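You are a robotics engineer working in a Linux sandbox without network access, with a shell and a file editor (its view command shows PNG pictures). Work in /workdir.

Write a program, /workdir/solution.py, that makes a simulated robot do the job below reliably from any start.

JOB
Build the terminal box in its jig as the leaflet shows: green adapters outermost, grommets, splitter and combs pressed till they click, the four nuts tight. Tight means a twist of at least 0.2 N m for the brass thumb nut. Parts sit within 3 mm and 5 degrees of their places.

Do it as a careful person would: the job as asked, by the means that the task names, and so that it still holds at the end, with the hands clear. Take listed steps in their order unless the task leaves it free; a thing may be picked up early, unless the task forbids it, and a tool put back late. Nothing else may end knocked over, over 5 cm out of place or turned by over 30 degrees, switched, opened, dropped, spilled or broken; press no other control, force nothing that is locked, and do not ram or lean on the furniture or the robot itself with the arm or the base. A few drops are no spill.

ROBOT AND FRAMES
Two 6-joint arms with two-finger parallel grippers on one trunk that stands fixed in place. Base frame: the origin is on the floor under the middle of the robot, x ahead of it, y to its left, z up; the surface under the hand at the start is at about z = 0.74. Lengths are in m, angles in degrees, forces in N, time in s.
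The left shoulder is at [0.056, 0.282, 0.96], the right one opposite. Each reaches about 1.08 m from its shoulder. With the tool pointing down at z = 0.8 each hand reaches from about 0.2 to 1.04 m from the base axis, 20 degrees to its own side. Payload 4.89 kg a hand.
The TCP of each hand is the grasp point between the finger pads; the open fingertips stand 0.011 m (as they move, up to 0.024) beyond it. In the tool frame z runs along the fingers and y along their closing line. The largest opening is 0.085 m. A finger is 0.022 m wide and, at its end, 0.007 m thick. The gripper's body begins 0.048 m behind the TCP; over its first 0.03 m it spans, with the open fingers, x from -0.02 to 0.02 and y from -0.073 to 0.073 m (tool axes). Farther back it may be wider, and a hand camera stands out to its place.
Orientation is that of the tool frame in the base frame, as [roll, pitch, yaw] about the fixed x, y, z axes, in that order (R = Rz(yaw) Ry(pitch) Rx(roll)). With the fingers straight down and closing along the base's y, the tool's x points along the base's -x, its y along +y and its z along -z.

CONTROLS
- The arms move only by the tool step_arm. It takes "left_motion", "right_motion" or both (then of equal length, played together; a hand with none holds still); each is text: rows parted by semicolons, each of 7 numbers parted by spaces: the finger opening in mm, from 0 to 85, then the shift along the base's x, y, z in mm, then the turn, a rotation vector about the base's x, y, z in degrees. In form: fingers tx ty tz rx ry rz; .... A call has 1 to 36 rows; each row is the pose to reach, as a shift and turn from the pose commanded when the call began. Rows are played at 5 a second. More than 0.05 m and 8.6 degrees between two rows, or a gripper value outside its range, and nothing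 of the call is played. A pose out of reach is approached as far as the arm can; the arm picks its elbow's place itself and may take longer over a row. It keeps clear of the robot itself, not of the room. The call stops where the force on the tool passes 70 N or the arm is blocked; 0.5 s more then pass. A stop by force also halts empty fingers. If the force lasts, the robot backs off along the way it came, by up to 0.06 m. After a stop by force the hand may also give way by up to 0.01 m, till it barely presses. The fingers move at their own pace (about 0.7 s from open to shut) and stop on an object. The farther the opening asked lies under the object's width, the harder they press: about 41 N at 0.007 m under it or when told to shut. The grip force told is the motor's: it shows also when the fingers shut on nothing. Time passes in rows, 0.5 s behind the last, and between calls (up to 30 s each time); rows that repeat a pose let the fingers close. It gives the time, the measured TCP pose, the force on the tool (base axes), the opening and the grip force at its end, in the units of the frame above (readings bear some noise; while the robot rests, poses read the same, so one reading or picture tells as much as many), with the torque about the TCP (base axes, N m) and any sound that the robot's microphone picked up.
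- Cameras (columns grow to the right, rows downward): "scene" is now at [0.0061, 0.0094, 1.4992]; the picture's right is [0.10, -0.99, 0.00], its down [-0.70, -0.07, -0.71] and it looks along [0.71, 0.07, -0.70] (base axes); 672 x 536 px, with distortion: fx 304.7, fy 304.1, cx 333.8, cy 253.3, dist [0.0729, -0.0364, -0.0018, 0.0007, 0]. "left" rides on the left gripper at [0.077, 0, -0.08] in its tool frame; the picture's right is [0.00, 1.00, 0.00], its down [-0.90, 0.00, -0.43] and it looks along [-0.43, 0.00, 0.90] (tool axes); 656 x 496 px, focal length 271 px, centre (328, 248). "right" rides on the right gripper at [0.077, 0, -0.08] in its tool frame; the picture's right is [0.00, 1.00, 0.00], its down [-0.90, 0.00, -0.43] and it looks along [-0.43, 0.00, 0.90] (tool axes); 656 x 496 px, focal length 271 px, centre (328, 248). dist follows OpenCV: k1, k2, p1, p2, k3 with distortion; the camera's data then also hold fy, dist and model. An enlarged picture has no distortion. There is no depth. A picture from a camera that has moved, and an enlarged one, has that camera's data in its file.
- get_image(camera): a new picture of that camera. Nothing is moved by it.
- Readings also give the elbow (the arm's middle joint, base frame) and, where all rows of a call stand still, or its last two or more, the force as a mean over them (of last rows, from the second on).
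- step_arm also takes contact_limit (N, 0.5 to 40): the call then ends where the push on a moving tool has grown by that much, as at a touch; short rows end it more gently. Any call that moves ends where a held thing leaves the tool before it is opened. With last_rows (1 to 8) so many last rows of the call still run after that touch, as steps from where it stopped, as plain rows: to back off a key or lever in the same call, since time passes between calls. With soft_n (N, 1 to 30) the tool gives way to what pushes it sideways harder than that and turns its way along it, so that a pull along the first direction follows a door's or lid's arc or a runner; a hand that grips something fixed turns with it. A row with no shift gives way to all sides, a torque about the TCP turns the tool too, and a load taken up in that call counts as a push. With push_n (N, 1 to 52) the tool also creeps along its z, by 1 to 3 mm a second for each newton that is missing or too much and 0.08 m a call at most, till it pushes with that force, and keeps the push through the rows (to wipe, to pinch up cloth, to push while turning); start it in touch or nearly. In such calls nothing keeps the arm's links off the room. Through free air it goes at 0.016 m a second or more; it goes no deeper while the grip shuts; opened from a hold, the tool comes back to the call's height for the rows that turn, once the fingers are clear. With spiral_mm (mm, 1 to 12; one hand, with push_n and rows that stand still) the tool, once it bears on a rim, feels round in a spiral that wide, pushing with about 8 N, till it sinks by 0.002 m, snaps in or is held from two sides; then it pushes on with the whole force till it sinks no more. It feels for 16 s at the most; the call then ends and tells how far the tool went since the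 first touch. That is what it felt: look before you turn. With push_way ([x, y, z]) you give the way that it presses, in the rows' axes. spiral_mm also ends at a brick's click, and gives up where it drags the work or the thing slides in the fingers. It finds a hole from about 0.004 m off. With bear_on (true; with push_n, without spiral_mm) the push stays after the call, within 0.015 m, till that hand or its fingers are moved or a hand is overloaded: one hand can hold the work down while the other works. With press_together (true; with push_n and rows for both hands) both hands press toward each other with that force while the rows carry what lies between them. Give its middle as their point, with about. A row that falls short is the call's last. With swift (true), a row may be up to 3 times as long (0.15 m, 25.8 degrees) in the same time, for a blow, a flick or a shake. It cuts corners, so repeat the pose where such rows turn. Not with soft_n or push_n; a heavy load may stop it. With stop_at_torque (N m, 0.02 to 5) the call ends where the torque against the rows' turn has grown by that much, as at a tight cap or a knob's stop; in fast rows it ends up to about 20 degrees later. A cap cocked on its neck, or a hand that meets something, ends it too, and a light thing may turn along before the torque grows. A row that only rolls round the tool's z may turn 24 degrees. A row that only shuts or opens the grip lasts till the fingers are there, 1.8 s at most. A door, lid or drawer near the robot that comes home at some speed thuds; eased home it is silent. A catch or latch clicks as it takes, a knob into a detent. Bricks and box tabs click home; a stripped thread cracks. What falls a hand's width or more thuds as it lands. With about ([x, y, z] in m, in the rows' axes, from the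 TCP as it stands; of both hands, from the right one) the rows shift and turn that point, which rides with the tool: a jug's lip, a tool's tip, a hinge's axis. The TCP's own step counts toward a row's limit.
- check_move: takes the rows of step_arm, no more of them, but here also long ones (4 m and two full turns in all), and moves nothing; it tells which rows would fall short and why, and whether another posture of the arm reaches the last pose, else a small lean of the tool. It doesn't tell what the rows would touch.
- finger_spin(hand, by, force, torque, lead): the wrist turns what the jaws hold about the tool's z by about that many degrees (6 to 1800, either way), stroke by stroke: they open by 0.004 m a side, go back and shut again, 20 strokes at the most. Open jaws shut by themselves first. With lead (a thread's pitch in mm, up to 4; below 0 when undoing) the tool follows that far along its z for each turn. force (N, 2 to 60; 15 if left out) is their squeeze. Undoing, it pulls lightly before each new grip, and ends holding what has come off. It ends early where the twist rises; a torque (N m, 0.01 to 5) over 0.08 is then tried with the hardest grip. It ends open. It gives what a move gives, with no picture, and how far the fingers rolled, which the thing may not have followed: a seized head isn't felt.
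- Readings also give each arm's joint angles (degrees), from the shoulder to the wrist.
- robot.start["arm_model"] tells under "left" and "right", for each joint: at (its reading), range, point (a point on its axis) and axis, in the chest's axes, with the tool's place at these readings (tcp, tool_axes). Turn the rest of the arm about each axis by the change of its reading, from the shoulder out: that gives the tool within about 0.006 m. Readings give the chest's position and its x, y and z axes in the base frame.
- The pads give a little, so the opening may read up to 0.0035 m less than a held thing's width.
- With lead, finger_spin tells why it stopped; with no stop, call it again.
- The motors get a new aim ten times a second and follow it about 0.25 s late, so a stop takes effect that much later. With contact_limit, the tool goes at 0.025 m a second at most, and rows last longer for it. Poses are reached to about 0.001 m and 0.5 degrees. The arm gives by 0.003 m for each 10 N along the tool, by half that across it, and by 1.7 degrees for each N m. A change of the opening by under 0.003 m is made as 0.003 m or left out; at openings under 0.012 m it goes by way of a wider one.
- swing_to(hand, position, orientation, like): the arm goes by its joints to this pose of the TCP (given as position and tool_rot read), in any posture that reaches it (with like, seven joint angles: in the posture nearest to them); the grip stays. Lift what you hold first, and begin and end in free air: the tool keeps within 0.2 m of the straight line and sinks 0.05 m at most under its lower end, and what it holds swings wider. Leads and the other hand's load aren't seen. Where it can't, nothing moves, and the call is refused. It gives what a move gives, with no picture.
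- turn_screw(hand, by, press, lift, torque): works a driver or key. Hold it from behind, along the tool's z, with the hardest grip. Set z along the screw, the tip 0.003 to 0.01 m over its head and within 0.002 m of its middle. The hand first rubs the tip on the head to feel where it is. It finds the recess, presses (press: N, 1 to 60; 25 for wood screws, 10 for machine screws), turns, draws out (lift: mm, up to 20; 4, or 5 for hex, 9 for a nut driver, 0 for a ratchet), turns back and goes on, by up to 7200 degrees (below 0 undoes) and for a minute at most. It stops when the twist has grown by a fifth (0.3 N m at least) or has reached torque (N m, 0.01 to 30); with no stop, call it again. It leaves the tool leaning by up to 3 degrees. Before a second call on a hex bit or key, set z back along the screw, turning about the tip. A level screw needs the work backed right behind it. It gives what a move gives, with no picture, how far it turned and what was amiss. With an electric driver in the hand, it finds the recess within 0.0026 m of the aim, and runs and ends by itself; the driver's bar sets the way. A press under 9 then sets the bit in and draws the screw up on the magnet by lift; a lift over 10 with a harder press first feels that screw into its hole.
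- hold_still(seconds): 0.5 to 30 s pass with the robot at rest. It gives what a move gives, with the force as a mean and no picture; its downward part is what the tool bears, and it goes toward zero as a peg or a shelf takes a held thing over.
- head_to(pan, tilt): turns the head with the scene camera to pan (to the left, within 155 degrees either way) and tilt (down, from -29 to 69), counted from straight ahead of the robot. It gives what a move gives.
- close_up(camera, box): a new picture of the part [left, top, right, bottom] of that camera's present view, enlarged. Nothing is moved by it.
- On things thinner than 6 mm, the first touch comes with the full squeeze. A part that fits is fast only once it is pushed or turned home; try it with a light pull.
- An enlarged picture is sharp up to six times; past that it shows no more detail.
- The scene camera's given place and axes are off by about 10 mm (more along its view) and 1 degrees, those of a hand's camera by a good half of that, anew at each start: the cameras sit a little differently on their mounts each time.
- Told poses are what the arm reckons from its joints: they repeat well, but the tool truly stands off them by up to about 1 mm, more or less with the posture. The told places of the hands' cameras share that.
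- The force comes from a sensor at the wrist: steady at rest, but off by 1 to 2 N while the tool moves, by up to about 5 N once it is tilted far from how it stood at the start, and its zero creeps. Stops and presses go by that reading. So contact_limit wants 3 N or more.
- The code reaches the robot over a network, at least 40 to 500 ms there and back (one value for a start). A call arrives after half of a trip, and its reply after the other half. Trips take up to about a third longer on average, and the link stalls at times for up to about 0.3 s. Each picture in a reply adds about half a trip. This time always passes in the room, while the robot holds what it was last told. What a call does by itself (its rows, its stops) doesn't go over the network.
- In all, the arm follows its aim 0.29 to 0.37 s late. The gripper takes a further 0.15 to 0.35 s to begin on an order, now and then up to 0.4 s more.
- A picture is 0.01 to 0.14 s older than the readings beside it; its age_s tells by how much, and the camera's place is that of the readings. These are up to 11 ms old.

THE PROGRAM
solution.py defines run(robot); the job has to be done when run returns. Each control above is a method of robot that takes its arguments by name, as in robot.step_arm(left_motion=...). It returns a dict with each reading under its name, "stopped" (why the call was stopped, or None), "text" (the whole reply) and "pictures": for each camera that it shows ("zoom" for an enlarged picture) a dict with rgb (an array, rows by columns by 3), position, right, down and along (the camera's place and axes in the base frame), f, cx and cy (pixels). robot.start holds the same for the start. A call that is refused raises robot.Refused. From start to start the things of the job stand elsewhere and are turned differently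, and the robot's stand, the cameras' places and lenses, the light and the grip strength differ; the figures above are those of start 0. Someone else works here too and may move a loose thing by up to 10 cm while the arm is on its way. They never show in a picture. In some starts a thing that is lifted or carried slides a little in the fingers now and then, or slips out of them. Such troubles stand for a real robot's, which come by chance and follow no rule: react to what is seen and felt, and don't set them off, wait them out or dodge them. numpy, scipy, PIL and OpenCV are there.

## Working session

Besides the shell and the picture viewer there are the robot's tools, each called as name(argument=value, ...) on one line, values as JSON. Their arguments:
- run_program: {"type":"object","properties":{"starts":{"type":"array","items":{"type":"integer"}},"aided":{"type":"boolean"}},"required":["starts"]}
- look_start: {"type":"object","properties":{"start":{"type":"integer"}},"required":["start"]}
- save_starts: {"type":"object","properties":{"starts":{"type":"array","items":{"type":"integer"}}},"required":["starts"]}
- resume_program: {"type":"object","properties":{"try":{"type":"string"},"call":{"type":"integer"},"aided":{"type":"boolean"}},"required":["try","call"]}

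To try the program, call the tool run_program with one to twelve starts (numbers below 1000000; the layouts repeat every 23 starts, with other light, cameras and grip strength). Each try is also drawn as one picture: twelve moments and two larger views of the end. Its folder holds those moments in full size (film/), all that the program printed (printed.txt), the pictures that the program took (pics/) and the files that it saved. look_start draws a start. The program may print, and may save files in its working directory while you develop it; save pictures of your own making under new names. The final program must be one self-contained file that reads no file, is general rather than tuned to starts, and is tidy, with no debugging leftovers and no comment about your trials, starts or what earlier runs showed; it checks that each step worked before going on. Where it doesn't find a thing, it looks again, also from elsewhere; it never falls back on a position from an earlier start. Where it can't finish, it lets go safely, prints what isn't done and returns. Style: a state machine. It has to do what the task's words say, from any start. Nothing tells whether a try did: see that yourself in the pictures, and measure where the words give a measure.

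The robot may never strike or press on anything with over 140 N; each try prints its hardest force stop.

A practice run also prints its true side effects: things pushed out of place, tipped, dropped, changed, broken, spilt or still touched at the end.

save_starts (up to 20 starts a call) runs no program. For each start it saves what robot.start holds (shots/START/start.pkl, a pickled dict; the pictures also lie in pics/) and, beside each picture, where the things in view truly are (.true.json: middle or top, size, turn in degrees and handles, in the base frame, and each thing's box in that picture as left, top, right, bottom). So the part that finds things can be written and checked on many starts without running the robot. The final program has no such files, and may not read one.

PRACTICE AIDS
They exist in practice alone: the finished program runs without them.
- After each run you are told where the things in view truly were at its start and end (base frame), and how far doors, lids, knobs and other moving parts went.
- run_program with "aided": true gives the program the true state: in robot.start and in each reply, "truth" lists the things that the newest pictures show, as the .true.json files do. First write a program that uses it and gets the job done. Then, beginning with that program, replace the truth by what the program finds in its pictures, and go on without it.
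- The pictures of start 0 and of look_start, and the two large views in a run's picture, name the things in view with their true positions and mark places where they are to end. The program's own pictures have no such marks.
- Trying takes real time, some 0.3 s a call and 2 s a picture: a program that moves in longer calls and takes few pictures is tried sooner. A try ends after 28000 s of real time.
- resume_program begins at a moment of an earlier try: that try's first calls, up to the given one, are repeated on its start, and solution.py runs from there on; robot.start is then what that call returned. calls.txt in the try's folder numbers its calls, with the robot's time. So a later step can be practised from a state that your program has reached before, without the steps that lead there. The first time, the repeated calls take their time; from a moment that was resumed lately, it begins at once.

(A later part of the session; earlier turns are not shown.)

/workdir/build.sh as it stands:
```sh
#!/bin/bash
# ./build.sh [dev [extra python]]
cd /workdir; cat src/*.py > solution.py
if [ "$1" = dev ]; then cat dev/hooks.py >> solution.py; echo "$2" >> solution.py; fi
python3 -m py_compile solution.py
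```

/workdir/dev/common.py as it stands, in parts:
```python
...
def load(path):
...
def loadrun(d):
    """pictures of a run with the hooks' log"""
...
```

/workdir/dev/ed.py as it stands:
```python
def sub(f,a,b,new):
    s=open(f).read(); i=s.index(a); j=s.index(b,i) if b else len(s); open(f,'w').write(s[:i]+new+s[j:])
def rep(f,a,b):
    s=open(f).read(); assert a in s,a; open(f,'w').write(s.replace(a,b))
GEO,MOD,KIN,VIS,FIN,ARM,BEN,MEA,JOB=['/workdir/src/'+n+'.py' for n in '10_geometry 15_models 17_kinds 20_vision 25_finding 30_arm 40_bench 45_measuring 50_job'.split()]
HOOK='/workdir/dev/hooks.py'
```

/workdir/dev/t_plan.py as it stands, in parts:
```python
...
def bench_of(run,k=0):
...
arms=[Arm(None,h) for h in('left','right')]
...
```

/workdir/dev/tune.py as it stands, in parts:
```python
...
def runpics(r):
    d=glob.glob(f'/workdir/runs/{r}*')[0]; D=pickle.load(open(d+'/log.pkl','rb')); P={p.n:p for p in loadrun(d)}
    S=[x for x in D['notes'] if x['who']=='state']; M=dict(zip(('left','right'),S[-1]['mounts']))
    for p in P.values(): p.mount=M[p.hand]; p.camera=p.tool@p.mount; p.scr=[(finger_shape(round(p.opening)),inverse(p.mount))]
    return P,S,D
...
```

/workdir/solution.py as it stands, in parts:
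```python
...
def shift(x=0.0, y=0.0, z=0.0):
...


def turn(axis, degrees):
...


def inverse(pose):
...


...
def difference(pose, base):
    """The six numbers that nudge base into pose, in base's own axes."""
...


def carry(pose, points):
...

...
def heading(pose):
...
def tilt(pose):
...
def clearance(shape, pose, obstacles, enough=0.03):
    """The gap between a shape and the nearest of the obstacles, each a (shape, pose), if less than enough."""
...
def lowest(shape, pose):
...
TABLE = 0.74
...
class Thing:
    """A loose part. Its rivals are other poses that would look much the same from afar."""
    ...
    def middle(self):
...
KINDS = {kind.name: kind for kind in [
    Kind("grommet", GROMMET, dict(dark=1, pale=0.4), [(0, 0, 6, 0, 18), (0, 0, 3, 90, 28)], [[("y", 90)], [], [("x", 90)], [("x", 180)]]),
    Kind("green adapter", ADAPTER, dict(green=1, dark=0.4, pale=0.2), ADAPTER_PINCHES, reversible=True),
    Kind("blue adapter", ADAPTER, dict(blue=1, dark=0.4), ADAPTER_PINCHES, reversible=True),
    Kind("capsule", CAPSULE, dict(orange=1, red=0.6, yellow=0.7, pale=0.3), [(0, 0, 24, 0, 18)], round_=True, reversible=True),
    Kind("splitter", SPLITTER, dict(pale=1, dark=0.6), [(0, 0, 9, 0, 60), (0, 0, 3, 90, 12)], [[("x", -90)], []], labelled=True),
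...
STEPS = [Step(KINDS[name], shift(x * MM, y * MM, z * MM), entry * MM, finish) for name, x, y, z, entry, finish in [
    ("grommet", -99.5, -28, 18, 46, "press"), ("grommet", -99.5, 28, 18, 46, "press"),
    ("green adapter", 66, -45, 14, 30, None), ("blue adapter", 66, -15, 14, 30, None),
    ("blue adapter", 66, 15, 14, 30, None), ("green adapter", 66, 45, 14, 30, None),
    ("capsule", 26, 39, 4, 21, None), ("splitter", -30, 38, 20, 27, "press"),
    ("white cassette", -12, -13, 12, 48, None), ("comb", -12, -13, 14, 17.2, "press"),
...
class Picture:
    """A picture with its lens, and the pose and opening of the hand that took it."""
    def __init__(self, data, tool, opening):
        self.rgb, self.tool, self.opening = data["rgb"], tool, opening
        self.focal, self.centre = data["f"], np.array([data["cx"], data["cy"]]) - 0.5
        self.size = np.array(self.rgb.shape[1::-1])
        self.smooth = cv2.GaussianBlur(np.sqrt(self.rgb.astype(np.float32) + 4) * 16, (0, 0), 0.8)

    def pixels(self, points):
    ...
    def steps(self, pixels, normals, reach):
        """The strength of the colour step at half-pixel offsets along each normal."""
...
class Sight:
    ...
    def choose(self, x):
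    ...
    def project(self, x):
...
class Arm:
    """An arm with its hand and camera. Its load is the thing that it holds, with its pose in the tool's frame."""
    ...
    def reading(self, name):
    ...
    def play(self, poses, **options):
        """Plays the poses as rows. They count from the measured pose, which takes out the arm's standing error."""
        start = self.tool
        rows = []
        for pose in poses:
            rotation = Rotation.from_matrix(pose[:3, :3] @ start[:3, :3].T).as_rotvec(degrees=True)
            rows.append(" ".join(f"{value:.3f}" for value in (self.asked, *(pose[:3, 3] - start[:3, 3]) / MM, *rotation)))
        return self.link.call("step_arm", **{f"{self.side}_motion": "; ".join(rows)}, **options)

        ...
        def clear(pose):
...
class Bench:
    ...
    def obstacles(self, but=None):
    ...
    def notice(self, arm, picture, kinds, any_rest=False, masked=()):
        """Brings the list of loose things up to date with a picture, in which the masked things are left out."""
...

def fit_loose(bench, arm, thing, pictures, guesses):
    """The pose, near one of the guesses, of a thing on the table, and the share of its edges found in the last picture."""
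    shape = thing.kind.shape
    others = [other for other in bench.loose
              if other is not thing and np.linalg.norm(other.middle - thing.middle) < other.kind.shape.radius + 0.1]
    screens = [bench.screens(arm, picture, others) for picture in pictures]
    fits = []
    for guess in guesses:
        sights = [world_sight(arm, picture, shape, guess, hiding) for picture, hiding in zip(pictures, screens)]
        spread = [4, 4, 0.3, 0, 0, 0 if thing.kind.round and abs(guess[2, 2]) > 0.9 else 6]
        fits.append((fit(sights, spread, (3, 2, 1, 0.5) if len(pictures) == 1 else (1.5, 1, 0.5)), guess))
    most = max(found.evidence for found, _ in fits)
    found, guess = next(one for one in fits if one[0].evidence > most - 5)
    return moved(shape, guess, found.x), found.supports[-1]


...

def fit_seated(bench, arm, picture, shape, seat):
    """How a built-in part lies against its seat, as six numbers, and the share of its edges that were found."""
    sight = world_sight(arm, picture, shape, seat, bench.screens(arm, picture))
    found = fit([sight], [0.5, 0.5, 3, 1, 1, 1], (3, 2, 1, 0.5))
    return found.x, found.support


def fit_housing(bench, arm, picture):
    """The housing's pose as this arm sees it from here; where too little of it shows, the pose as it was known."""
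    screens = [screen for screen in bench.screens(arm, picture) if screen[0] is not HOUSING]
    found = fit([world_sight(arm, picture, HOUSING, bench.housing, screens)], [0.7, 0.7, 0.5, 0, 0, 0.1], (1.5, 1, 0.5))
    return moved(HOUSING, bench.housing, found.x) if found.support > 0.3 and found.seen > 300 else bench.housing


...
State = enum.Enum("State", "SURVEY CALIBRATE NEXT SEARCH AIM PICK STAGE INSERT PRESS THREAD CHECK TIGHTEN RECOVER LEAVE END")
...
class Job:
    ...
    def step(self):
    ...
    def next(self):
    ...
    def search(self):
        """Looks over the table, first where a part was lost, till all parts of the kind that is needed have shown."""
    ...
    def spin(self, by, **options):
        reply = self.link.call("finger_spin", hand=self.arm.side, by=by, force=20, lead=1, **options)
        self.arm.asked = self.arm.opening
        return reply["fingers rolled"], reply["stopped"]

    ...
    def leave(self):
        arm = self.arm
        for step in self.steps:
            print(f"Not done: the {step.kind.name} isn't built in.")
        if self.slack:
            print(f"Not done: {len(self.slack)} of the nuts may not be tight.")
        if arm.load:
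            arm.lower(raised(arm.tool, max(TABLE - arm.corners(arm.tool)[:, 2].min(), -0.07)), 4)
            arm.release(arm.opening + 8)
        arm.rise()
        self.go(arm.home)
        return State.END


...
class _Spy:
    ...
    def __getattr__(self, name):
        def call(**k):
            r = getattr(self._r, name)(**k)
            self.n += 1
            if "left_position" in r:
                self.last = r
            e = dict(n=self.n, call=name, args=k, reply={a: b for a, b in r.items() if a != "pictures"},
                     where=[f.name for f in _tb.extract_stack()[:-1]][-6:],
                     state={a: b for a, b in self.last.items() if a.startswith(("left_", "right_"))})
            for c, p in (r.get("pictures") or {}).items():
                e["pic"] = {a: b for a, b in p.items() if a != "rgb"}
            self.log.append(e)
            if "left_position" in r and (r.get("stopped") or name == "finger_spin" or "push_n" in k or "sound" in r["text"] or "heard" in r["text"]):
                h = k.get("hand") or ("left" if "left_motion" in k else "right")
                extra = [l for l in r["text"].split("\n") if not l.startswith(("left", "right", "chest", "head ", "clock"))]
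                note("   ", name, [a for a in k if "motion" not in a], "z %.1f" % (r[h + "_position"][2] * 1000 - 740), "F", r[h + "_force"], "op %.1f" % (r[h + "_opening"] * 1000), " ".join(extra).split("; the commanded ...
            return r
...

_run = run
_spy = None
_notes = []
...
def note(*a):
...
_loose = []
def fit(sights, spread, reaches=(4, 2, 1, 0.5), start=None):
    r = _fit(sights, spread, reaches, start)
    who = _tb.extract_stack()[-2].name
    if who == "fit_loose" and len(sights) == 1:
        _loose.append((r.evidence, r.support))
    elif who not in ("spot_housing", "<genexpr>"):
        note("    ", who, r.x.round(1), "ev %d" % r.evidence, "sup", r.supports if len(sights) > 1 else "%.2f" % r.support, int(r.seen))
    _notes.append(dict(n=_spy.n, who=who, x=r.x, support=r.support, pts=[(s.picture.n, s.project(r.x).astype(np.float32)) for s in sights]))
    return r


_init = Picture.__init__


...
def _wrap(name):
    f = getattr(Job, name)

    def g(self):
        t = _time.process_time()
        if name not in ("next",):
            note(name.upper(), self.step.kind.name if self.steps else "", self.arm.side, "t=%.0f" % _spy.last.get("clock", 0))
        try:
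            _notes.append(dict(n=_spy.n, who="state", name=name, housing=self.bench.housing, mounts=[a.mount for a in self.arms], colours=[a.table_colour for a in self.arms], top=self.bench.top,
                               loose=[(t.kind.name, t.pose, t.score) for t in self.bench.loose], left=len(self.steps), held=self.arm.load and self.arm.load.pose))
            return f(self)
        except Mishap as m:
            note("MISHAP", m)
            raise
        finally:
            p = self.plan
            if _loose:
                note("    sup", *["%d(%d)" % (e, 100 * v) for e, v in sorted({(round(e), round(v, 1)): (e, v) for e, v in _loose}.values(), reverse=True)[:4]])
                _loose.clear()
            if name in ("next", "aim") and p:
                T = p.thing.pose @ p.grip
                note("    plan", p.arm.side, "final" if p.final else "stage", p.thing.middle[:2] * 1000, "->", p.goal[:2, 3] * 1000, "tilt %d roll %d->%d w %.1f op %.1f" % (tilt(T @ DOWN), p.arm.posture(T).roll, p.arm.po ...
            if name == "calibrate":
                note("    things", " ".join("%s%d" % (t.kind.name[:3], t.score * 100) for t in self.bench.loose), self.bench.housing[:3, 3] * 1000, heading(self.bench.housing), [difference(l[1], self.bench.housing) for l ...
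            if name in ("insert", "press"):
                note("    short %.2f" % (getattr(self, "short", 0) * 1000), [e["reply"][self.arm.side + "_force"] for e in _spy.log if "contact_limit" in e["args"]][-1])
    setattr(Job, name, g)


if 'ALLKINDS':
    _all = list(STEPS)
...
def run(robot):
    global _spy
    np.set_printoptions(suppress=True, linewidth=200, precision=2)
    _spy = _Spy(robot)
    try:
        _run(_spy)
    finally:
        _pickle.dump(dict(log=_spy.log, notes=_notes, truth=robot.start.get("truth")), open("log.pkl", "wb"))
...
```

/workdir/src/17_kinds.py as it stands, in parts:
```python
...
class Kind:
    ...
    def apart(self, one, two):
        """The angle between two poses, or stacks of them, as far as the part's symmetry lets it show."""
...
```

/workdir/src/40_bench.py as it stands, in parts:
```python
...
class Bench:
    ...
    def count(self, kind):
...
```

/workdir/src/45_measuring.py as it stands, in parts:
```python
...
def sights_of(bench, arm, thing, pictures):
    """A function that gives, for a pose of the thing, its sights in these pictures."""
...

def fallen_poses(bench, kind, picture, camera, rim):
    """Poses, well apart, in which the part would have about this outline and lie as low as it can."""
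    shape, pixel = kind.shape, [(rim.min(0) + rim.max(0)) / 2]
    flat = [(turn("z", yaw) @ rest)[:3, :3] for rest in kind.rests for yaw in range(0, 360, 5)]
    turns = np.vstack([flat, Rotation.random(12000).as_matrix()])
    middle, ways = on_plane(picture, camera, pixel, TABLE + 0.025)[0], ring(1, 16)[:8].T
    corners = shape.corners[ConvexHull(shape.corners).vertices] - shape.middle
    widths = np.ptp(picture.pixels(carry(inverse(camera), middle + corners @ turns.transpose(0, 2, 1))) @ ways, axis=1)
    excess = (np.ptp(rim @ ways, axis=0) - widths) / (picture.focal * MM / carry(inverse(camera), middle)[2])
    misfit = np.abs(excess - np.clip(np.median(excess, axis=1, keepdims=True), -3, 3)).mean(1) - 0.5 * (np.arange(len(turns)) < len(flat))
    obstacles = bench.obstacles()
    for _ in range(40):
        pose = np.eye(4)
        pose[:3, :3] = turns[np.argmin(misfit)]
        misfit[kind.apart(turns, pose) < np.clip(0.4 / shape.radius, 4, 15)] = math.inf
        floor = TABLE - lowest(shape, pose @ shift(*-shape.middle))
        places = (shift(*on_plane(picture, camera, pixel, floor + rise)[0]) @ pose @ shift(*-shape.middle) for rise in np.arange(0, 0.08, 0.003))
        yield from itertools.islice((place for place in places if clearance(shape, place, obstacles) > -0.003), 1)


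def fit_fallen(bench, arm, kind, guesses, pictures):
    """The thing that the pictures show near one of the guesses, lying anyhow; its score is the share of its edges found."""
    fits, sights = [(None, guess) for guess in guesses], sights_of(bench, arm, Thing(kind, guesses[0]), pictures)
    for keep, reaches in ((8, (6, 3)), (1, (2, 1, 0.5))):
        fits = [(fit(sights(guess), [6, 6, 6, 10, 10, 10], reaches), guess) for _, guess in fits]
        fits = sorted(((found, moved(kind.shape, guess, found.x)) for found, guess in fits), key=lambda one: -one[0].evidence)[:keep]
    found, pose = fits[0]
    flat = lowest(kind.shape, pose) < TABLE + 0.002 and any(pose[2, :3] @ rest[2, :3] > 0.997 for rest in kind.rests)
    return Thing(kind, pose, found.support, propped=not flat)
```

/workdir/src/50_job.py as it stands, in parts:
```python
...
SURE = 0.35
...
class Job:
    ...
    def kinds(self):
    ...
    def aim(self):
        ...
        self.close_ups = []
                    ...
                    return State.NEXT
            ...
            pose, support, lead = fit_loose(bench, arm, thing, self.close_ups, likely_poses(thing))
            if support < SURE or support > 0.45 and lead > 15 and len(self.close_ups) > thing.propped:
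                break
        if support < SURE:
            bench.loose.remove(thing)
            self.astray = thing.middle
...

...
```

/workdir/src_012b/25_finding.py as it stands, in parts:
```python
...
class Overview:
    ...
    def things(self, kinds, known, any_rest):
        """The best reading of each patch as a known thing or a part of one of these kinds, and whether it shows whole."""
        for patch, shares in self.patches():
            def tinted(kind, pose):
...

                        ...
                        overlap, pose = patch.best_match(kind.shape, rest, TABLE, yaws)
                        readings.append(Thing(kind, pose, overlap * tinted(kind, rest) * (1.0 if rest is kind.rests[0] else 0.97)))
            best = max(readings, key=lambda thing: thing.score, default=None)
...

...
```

```bash
cd /workdir && cat > /tmp/e.py <<'E'
exec(open('/workdir/dev/ed.py').read())
rep(VIS,'''        self.smooth = cv2.GaussianBlur(np.sqrt(self.rgb.astype(np.float32) + 4) * 16, (0, 0), 0.8)
''','''
    @functools.cached_property
    def smooth(self):
        return cv2.GaussianBlur(np.sqrt(self.rgb.astype(np.float32) + 4) * 16, (0, 0), 0.8)
''')
sub(MEA,'''    flat = lowest(kind.shape, pose) < TABLE''',None,'''    middle, flat = carry(pose, kind.shape.middle), min(flat_poses(kind), key=lambda one: kind.apart(one, pose))
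    if kind.apart(flat, pose) < 6 and middle[2] < TABLE + carry(flat, kind.shape.middle)[2] + 0.0015:
        return Thing(kind, shift(*middle[:2], TABLE) @ flat, found.support)
    return Thing(kind, pose, found.support, propped=True)
''')
rep(MEA,'''def fallen_poses(''','''def flat_poses(kind):
    return np.array([turn("z", yaw) @ rest for rest in kind.rests for yaw in range(0, 360, 3)])


def fallen_poses(''')
rep(MEA,'''    flat = [(turn("z", yaw) @ rest)[:3, :3] for rest in kind.rests for yaw in range(0, 360, 5)]
''','''    flat = flat_poses(kind)[:, :3, :3]
''')
s=open(HOOK).read()
s=s.replace('''            r = getattr(self._r, name)(**k)
''','''            r = _injected(self._r, name, k) or getattr(self._r, name)(**k)
''')
s=s.replace('''_run = run
''','''DROPS, GIVE_UP, _armed, _rng = 0.0, False, [], None


def _injected(robot, name, k):
    """Opens the fingers during a carry."""
    key = next((a for a in k if a.endswith("_motion")), None)
    if name != "step_arm" or not _armed or "travel" not in [f.name for f in _tb.extract_stack()]:
        return None
    rows = k[key].split("; ")
    if len(rows) < 4:
        return None
    _armed.clear()
    at = int(_rng.integers(max(len(rows) - 10, 1), len(rows)))
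    asked = float(rows[0].split()[0])
    rows = (rows + rows[-1:] * 3)[:at + 3]
    rows[at:] = [" ".join([str(min(asked + 25, 85))] + r.split()[1:]) for r in rows[at:]]
    robot.step_arm(**{key: "; ".join(rows)})
    r = dict(robot.step_arm(**{key: "; ".join(["%f 0 0 0 0 0 0" % asked] * 3)}))
    r["stopped"] = "the held thing left the tool"
    note("DROPPED")
    return r


_run = run
''')
s=s.replace('''    if who == "fit_loose" and len(sights) == 1:
        _loose.append((r.evidence, r.support))
    elif who not in ("spot_housing", "<genexpr>"):''','''    stack = [f.name for f in _tb.extract_stack()]
    if "fit_fallen" in stack or "calibrate" in stack and who != "fit_mount":
        return r
    if who == "fit_loose" and "aim" in stack:
        _loose.append((r.evidence, r.support, len(sights)))
    elif who not in ("spot_housing", "<genexpr>", "fit_held"):''')
s=s.replace('''_init = Picture.__init__
''','''def _told(f, tell):
    def g(*a):
        t = _time.process_time()
        r = f(*a)
        note("    ", f.__name__ + "=", *tell(r, *a), "cpu %.0f" % (_time.process_time() - t))
        return r
    return g


def _tell_fallen(r, bench, arm, kind, guesses, pictures):
    sights = sights_of(bench, arm, r, pictures)(r.pose)
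    for s in sights:
        s.choose(np.zeros(6))
    _notes.append(dict(n=_spy.n, who="fit_fallen", x=0, support=r.score, pose=r.pose, pts=[(s.picture.n, s.project(np.zeros(6)).astype(np.float32)) for s in sights]))
    return "%.2f" % r.score, "propped" if r.propped else "flat", carry(inverse(bench.housing), r.middle).round(3) * 1000, "tilt %d" % tilt(r.pose), "gap %.1f" % (1000 * clearance(kind.shape, r.pose, bench.obstacles()))


fit_fallen = _told(fit_fallen, _tell_fallen)
fit_held = _told(fit_held, lambda r, bench, arm, picture: (difference(r[0] @ inverse(arm.load.pose), np.eye(4)).round(1), "%.2f" % r[1]))
newcomers = _told(newcomers, lambda r, arm, before, after, near: ("ref", before.n, [cv2.boundingRect(one) for one in r]))
_init = Picture.__init__
''')
s=s.replace('''left=len(self.steps), held''','''built=[(next(k for k in KINDS if KINDS[k].shape is a), b) for a, b in self.bench.built], leaflet=[l[1] for l in self.bench.leaflet], astray=self.astray,
                               kind=self.steps and self.step.kind.name, left=len(self.steps), held''')
s=s.replace('''            return f(self)
''','''            if name == "leave" and GIVE_UP and len(self.steps) > 1:
                self.steps, self.effort, self.astray = self.steps[1:], 0, None
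                if not self.arm.load:
                    return State.NEXT
            if name == "insert" and self.effort < 8 and _rng.random() < DROPS:
                _armed.append(1)
            return f(self)
''')
s=s.replace('''*["%d(%d)" % (e, 100 * v) for e, v in sorted({(round(e), round(v, 1)): (e, v) for e, v in _loose}.values(), reverse=True)[:4]])''','''*["%d(%d)%s" % (e, 100 * v, "*" * (c - 1)) for e, v, c in sorted({(round(e), round(v, 1)): (e, v, c) for e, v, c in _loose if c == _loose[-1][2]}.values(), reverse=True)[:4]])''')
i=s.index('''            if name in ("insert", "press"):'''); j=s.index('    setattr(Job, name, g)')
s=s[:i]+s[j:]
s=s.replace('''if 'ALLKINDS':''','''_lower = Arm.lower


def _noted_lower(self, goal, limit):
    r = _lower(self, goal, limit)
    if _tb.extract_stack()[-2].name in ("insert", "press"):
        note("    short %.2f" % (r * 1000), self.reading("force"))
    return r


Arm.lower = _noted_lower


def SETUP():
    pass


if 'ALLKINDS':''')
s=s.replace('''    global _spy
''','''    global _spy, _rng
    _rng = np.random.default_rng(int(sum(robot.start["left_position"]) * 1e4))
    SETUP()
''')
open(HOOK,'w').write(s)
E
python3 /tmp/e.py && cat > dev/sum.py <<'E'
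# sum.py RUN... : one line a step, with only the telling numbers; -t: only steps with trouble
import sys,glob,re
trouble='-t' in sys.argv
for r in [a for a in sys.argv[1:] if a[0]!='-']:
  for d in sorted(glob.glob(f'/workdir/runs/{r}'+('' if 'start' in r else '*'))):
    print('==',d.split('/')[-1]); line=''; kind=''; ok=0
    def flush(n):
        global line,ok
        if line and (not trouble or re.search(r'!!|SEA|LOC|LEA\[.*A|SPIRAL|\*|=.*=',line) or not kind): print(n,kind,line)
        elif line: ok+=1
        line=''
    last=''
    for l in open(d+'/trace.txt'):
        n,rest=l.rstrip().split(' ',1); w=rest.split()
        if not w: continue
        if w[0] in('AIM','TIGHTEN','LEAVE','SEARCH') and (last=='CHECK' or last=='LEAVE'): flush(n)
        if w[0].isupper() and w[0] not in('MISHAP','DROPPED'): last=w[0]; kind=(' '.join(w[1:-2])[:9]+' '+w[-2][0]) if len(w)>3 else ''
        if w[0]=='AIM': line+=' A'
        elif w[0] in('SEARCH','LEAVE','LOCATE','RETRACE'): line+=' '+w[0][:3]+n
        elif w[0]=='STAGE': line+=' STA'
        elif w[0]=='TIGHTEN': line+=' T'
        elif w[0]=='DROPPED': line+=' inj'
        elif w[0]=='MISHAP': line+=' !!'+n+re.sub('the .* (has slipped|isn.t where|doesn.t go|isn.t between|has shifted).*',r'\1',' '.join(w[1:]))[:70]+'!!'
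        elif w[0]=='sup': line+=w[1]
        elif w[0]=='short': line+=' sh'+w[1][:-1]
        elif w[0]=='fit_loose': line+=' p'+re.findall(r'0\.(\d+)\s*\]',rest)[-1].ljust(2,'0') if re.findall(r'0\.(\d+)\s*\]',rest) else ' p0'
        elif w[0]=='newcomers=': line+=' new%d'%rest.count('(')
        elif w[0]=='fit_fallen=': line+=' F'+n+'{'+re.sub(r'\s+',' ',' '.join(w[1:-2])).replace('. ',' ').replace('.]',']')+'}'
        elif w[0] in('fit_held=','fit_housing','fit_seated'):
            x=[float(v) for v in rest[rest.index('[')+1:rest.index(']')].split()]
            if w[0]=='fit_held=':
                line+=' h%d'%(float(w[-3])*100)+('(%.1f %.1f %.0f)'%(x[0],x[2],x[4]) if abs(x[0])>1 or abs(x[2])>1 or abs(x[4])>2 else '')
            elif w[0]=='fit_housing': line+=(' H%s(%.1f %.1f %.1f)'%(w[-2],*x[:3]) if max(map(abs,x))>1.2 else '')
            else: line+=' = %s z%.1f'%(w[-2].strip('0.]'),x[2])+(' xy%.1f,%.1f'%(x[0],x[1]) if max(abs(x[0]),abs(x[1]))>1.2 else '')+(' tilt%.0f'%max(abs(x[3]),abs(x[4])) if max(abs(x[3]),abs(x[4]))>2 else '')
        elif w[0]=='finger_spin': line+=' %s%s'%(rest.split('rolled: ')[1].split('.')[0],'!' if 'stopped' in rest else '')
        elif w[0]=='step_arm':
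            if 'spiral' in rest: line+=' SPIRAL'
            elif 'push_n' in rest: line+=' P'
            if 'heard' in rest: line+='<'+rest.split('heard: ')[1][:4]+'>'
    flush('')
    if trouble: print('   +%d plain'%ok)
    tb=[l for l in open(d+'/printed.txt') if 'Error' in l or 'Not done' in l]
    if tb: print('  ',len(tb),tb[0].strip()[:150])
E
./build.sh dev "
DROPS, GIVE_UP, PATIENCE = 0.6, True, 16
def SETUP():
    STEPS[:] = STEPS[:8] if _rng.random() < 0.5 else STEPS[8:15]
"; python3 -m pyflakes solution.py 2>/dev/null | head; export OMP_NUM_THREADS=1 OPENBLAS_NUM_THREADS=1; cat > /tmp/d.py <<'E'
exec(open('/workdir/dev/t_plan.py').read().split("if __name__")[0])
for run,ns in (('012_start7',[383]),('012_start10',[337,339]),('012_start4',[78,81,84])):
    P={p.n:p for p in loadrun('/workdir/runs/'+run)}; D=pickle.load(open(f'/workdir/runs/{run}/log.pkl','rb'))
    for n in ns:
        p=P[min(P,key=lambda k:abs(k-n))]; st=[x for x in D['notes'] if x['who']=='state' and x['n']<=p.n][-1]
        if p.focal>300: continue
        a=arms[p.hand=='right']; a.mount=st['mounts'][p.hand=='right']; a.table_colour=st['colours'][p.hand=='right']
        b=bench_of(run); b.loose=[]; t0=time.time()
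        b.notice(a,p,list(dict.fromkeys(s.kind for s in STEPS[15-st['left']:])),any_rest=True)
        print(run,p.n,'%.1fs'%(time.time()-t0),[(t.kind.name[:5],round(t.score,2),round(tilt(t.pose)),round(heading(t.pose)),len(t.rivals)) for t in b.loose])
        print('   ',[(t['name'][:12],t.get('turn')) for t in p.truth if 'gasket' in t['name'] or 'comb' in t['name']] if p.truth else None)
E
python3 /tmp/d.py
```

```text
012_start7 383 0.2s [('gaske', np.float64(0.7), 0, 85, 0)]
    [('rim gasket', None), ('splice comb', None), ('splice comb', None)]
012_start10 337 0.8s [('yello', np.float64(0.96), 0, 72, 1), ('comb', np.float64(0.93), 0, -2, 0), ('nut', np.float64(0.97), 0, 0, 3), ('comb', np.float64(0.78), 180, 124, 2), ('nut', np.float64(0.36), 180, 0, 3), ('cover', np.float64(0.62), 0, -3, 0), ('gaske', np.float64(0.64), 0, 94, 0)]
    None
012_start10 339 0.8s [('comb', np.float64(0.9), 0, -2, 0), ('yello', np.float64(0.96), 0, 72, 1), ('comb', np.float64(0.75), 180, 128, 0), ('lid', np.float64(0.98), 0, 103, 0), ('nut', np.float64(0.94), 0, 0, 3), ('gaske', np.float64(0.69), 0, 94, 0), ('nut', np.float64(0.91), 0, 0, 3)]
    None
012_start4 79 1.7s [('comb', np.float64(0.42), 90, 0, 1), ('lid', np.float64(0.46), 0, 71, 0), ('nut', np.float64(0.96), 0, 0, 3), ('nut', np.float64(0.6), 49, -87, 3), ('comb', np.float64(0.54), 0, -2, 0), ('blue ', np.float64(0.92), 0, 99, 1), ('comb', np.float64(0.85), 180, 100, 1), ('capsu', np.float64(0.46), 90, 150, 0)]
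    [('rim gasket', None), ('splice comb', None), ('splice comb', None)]
```

```bash
cd /workdir && export OMP_NUM_THREADS=1 && python3 dev/show.py 012_start4 raw 79 80 82 83 && sed -n '/^\[76\]/,/^\[95\]/p' runs/012_start4/trace.txt | cut -c1-170 | head -20
```

```text
[76]      fit_seated [ 0.4 -0.3  0.9 -0.5 -0.3 -0.1] ev 49 sup 0.80 132
[76]     plan left stage [725.29 140.87] -> [675.29 115.87] tilt 0 roll 72->39 w 18.0 op 34.2 cpu 0.8
[76] AIM grommet left t=194
[80]     sup -22(34) -29(36) -40(25) -42(9)
[80]     plan left stage [725.29 140.87] -> [675.29 115.87] tilt 0 roll 72->39 w 18.0 op 34.2 cpu 1.0
[80]     plan left stage [725.29 140.87] -> [675.29 115.87] tilt 0 roll 72->39 w 18.0 op 34.2 cpu 0.7
[80] AIM grommet left t=200
[83]     sup -18(39) -22(35) -39(12) -40(25)
[83]     plan left stage [715.66 -66.93] -> [704.75 -62.52] tilt 0 roll -35->-5 w 28.0 op 40.0 cpu 0.0
[83] AIM grommet left t=204
[86]     sup 89(70) 21(59) -30(46) -44(38)
[86]     plan right stage [716.1  -70.43] -> [716.1  -70.43] tilt 45 roll -5->34 w 28.0 op 40.0 cpu 2.0
[86] AIM grommet left t=211
[90]     sup 60(68) 60(68) 7(57) 5(56)
[90]     plan right stage [715.14 -69.12] -> [715.14 -69.12] tilt 45 roll -5->34 w 28.0 op 40.0 cpu 2.0
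[90] PICK grommet right t=223
[92]      fit_loose [ 0.1 -0.1 -0.2  0.   0.   0.4] ev 75 sup [0.63 0.81] 342
[97] STAGE grommet right t=237
[101]     plan left final [715.14 -69.12] -> [821.52 199.94] tilt 0 roll -81->-6 w 18.0 op 30.0 cpu 0.0
[101] AIM grommet right t=250
```

View /workdir/v/a.png

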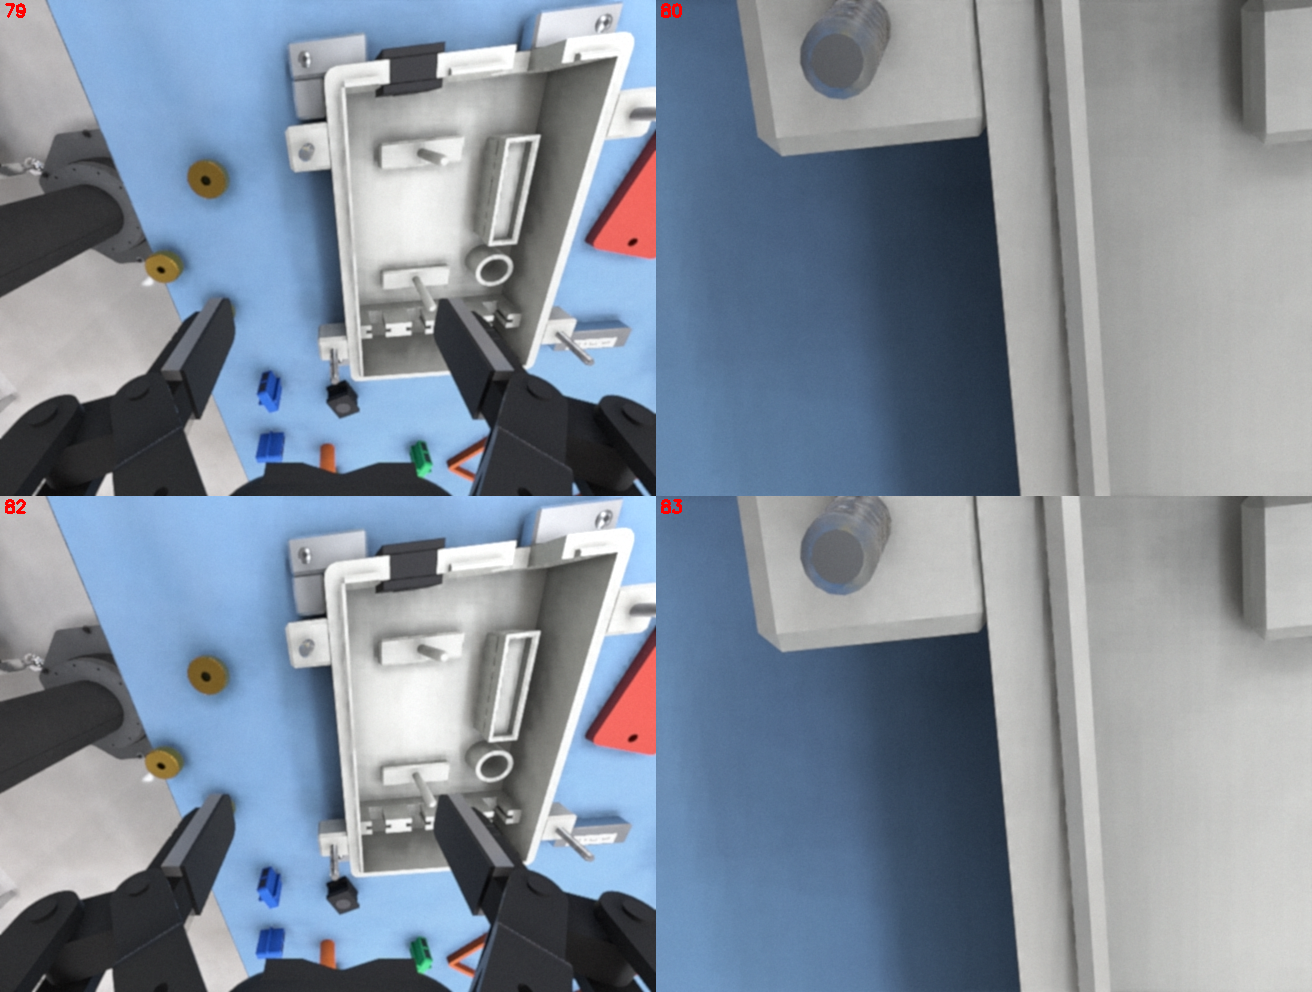

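```bash
cd /workdir && cat > /tmp/e.py <<'E'
exec(open('/workdir/dev/ed.py').read())
rep(FIN,'''                        readings.append(Thing(kind, pose, overlap * tinted(kind, rest) * (1.0 if rest is kind.rests[0] else 0.97)))''',
'''                        likely = 1.0 if rest is kind.rests[0] else 0.97 if kind is kinds[0] else 0.8
                        readings.append(Thing(kind, pose, overlap * tinted(kind, rest) * likely))''')
rep(FIN,'''        """The best reading of each patch as a known thing or a part of one of these kinds, and whether it shows whole."""''',
'''        """The best reading of each patch as a known thing or a part of these kinds, and whether it shows whole.

        The first of the kinds is being worked with, and so the likeliest to lie in an unusual way.
        """''')
rep(JOB,'''            if support < SURE or support > 0.45 and lead''','''            if support < 0.25 or support > 0.5 and lead''')
rep(JOB,'''        if support < SURE:
            bench.loose.remove(thing)''','''        if support < 0.42:
            bench.loose.remove(thing)''')
E
python3 /tmp/e.py; ./build.sh dev "
DROPS, GIVE_UP, PATIENCE = 0.6, True, 16
def SETUP():
    STEPS[:] = STEPS[:8] if _rng.random() < 0.5 else STEPS[8:15]
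"; python3 -c "
import pickle,numpy as np,glob
for s in range(20):
    try: st=pickle.load(open(f'/workdir/shots/{s}/start.pkl','rb'))
    except Exception as e: continue
    print(s,'A' if np.random.default_rng(int(sum(st['left_position'])*1e4)).random()<0.5 else 'B',end='; ')
"
```

```text
0 B; 1 A; 2 A; 3 B; 4 B; 5 A; 6 A; 7 B; 8 B; 9 B; 10 A; 11 B; 12 B; 13 A; 14 B; 15 A; 16 A; 17 B; 18 A; 19 A; 
```

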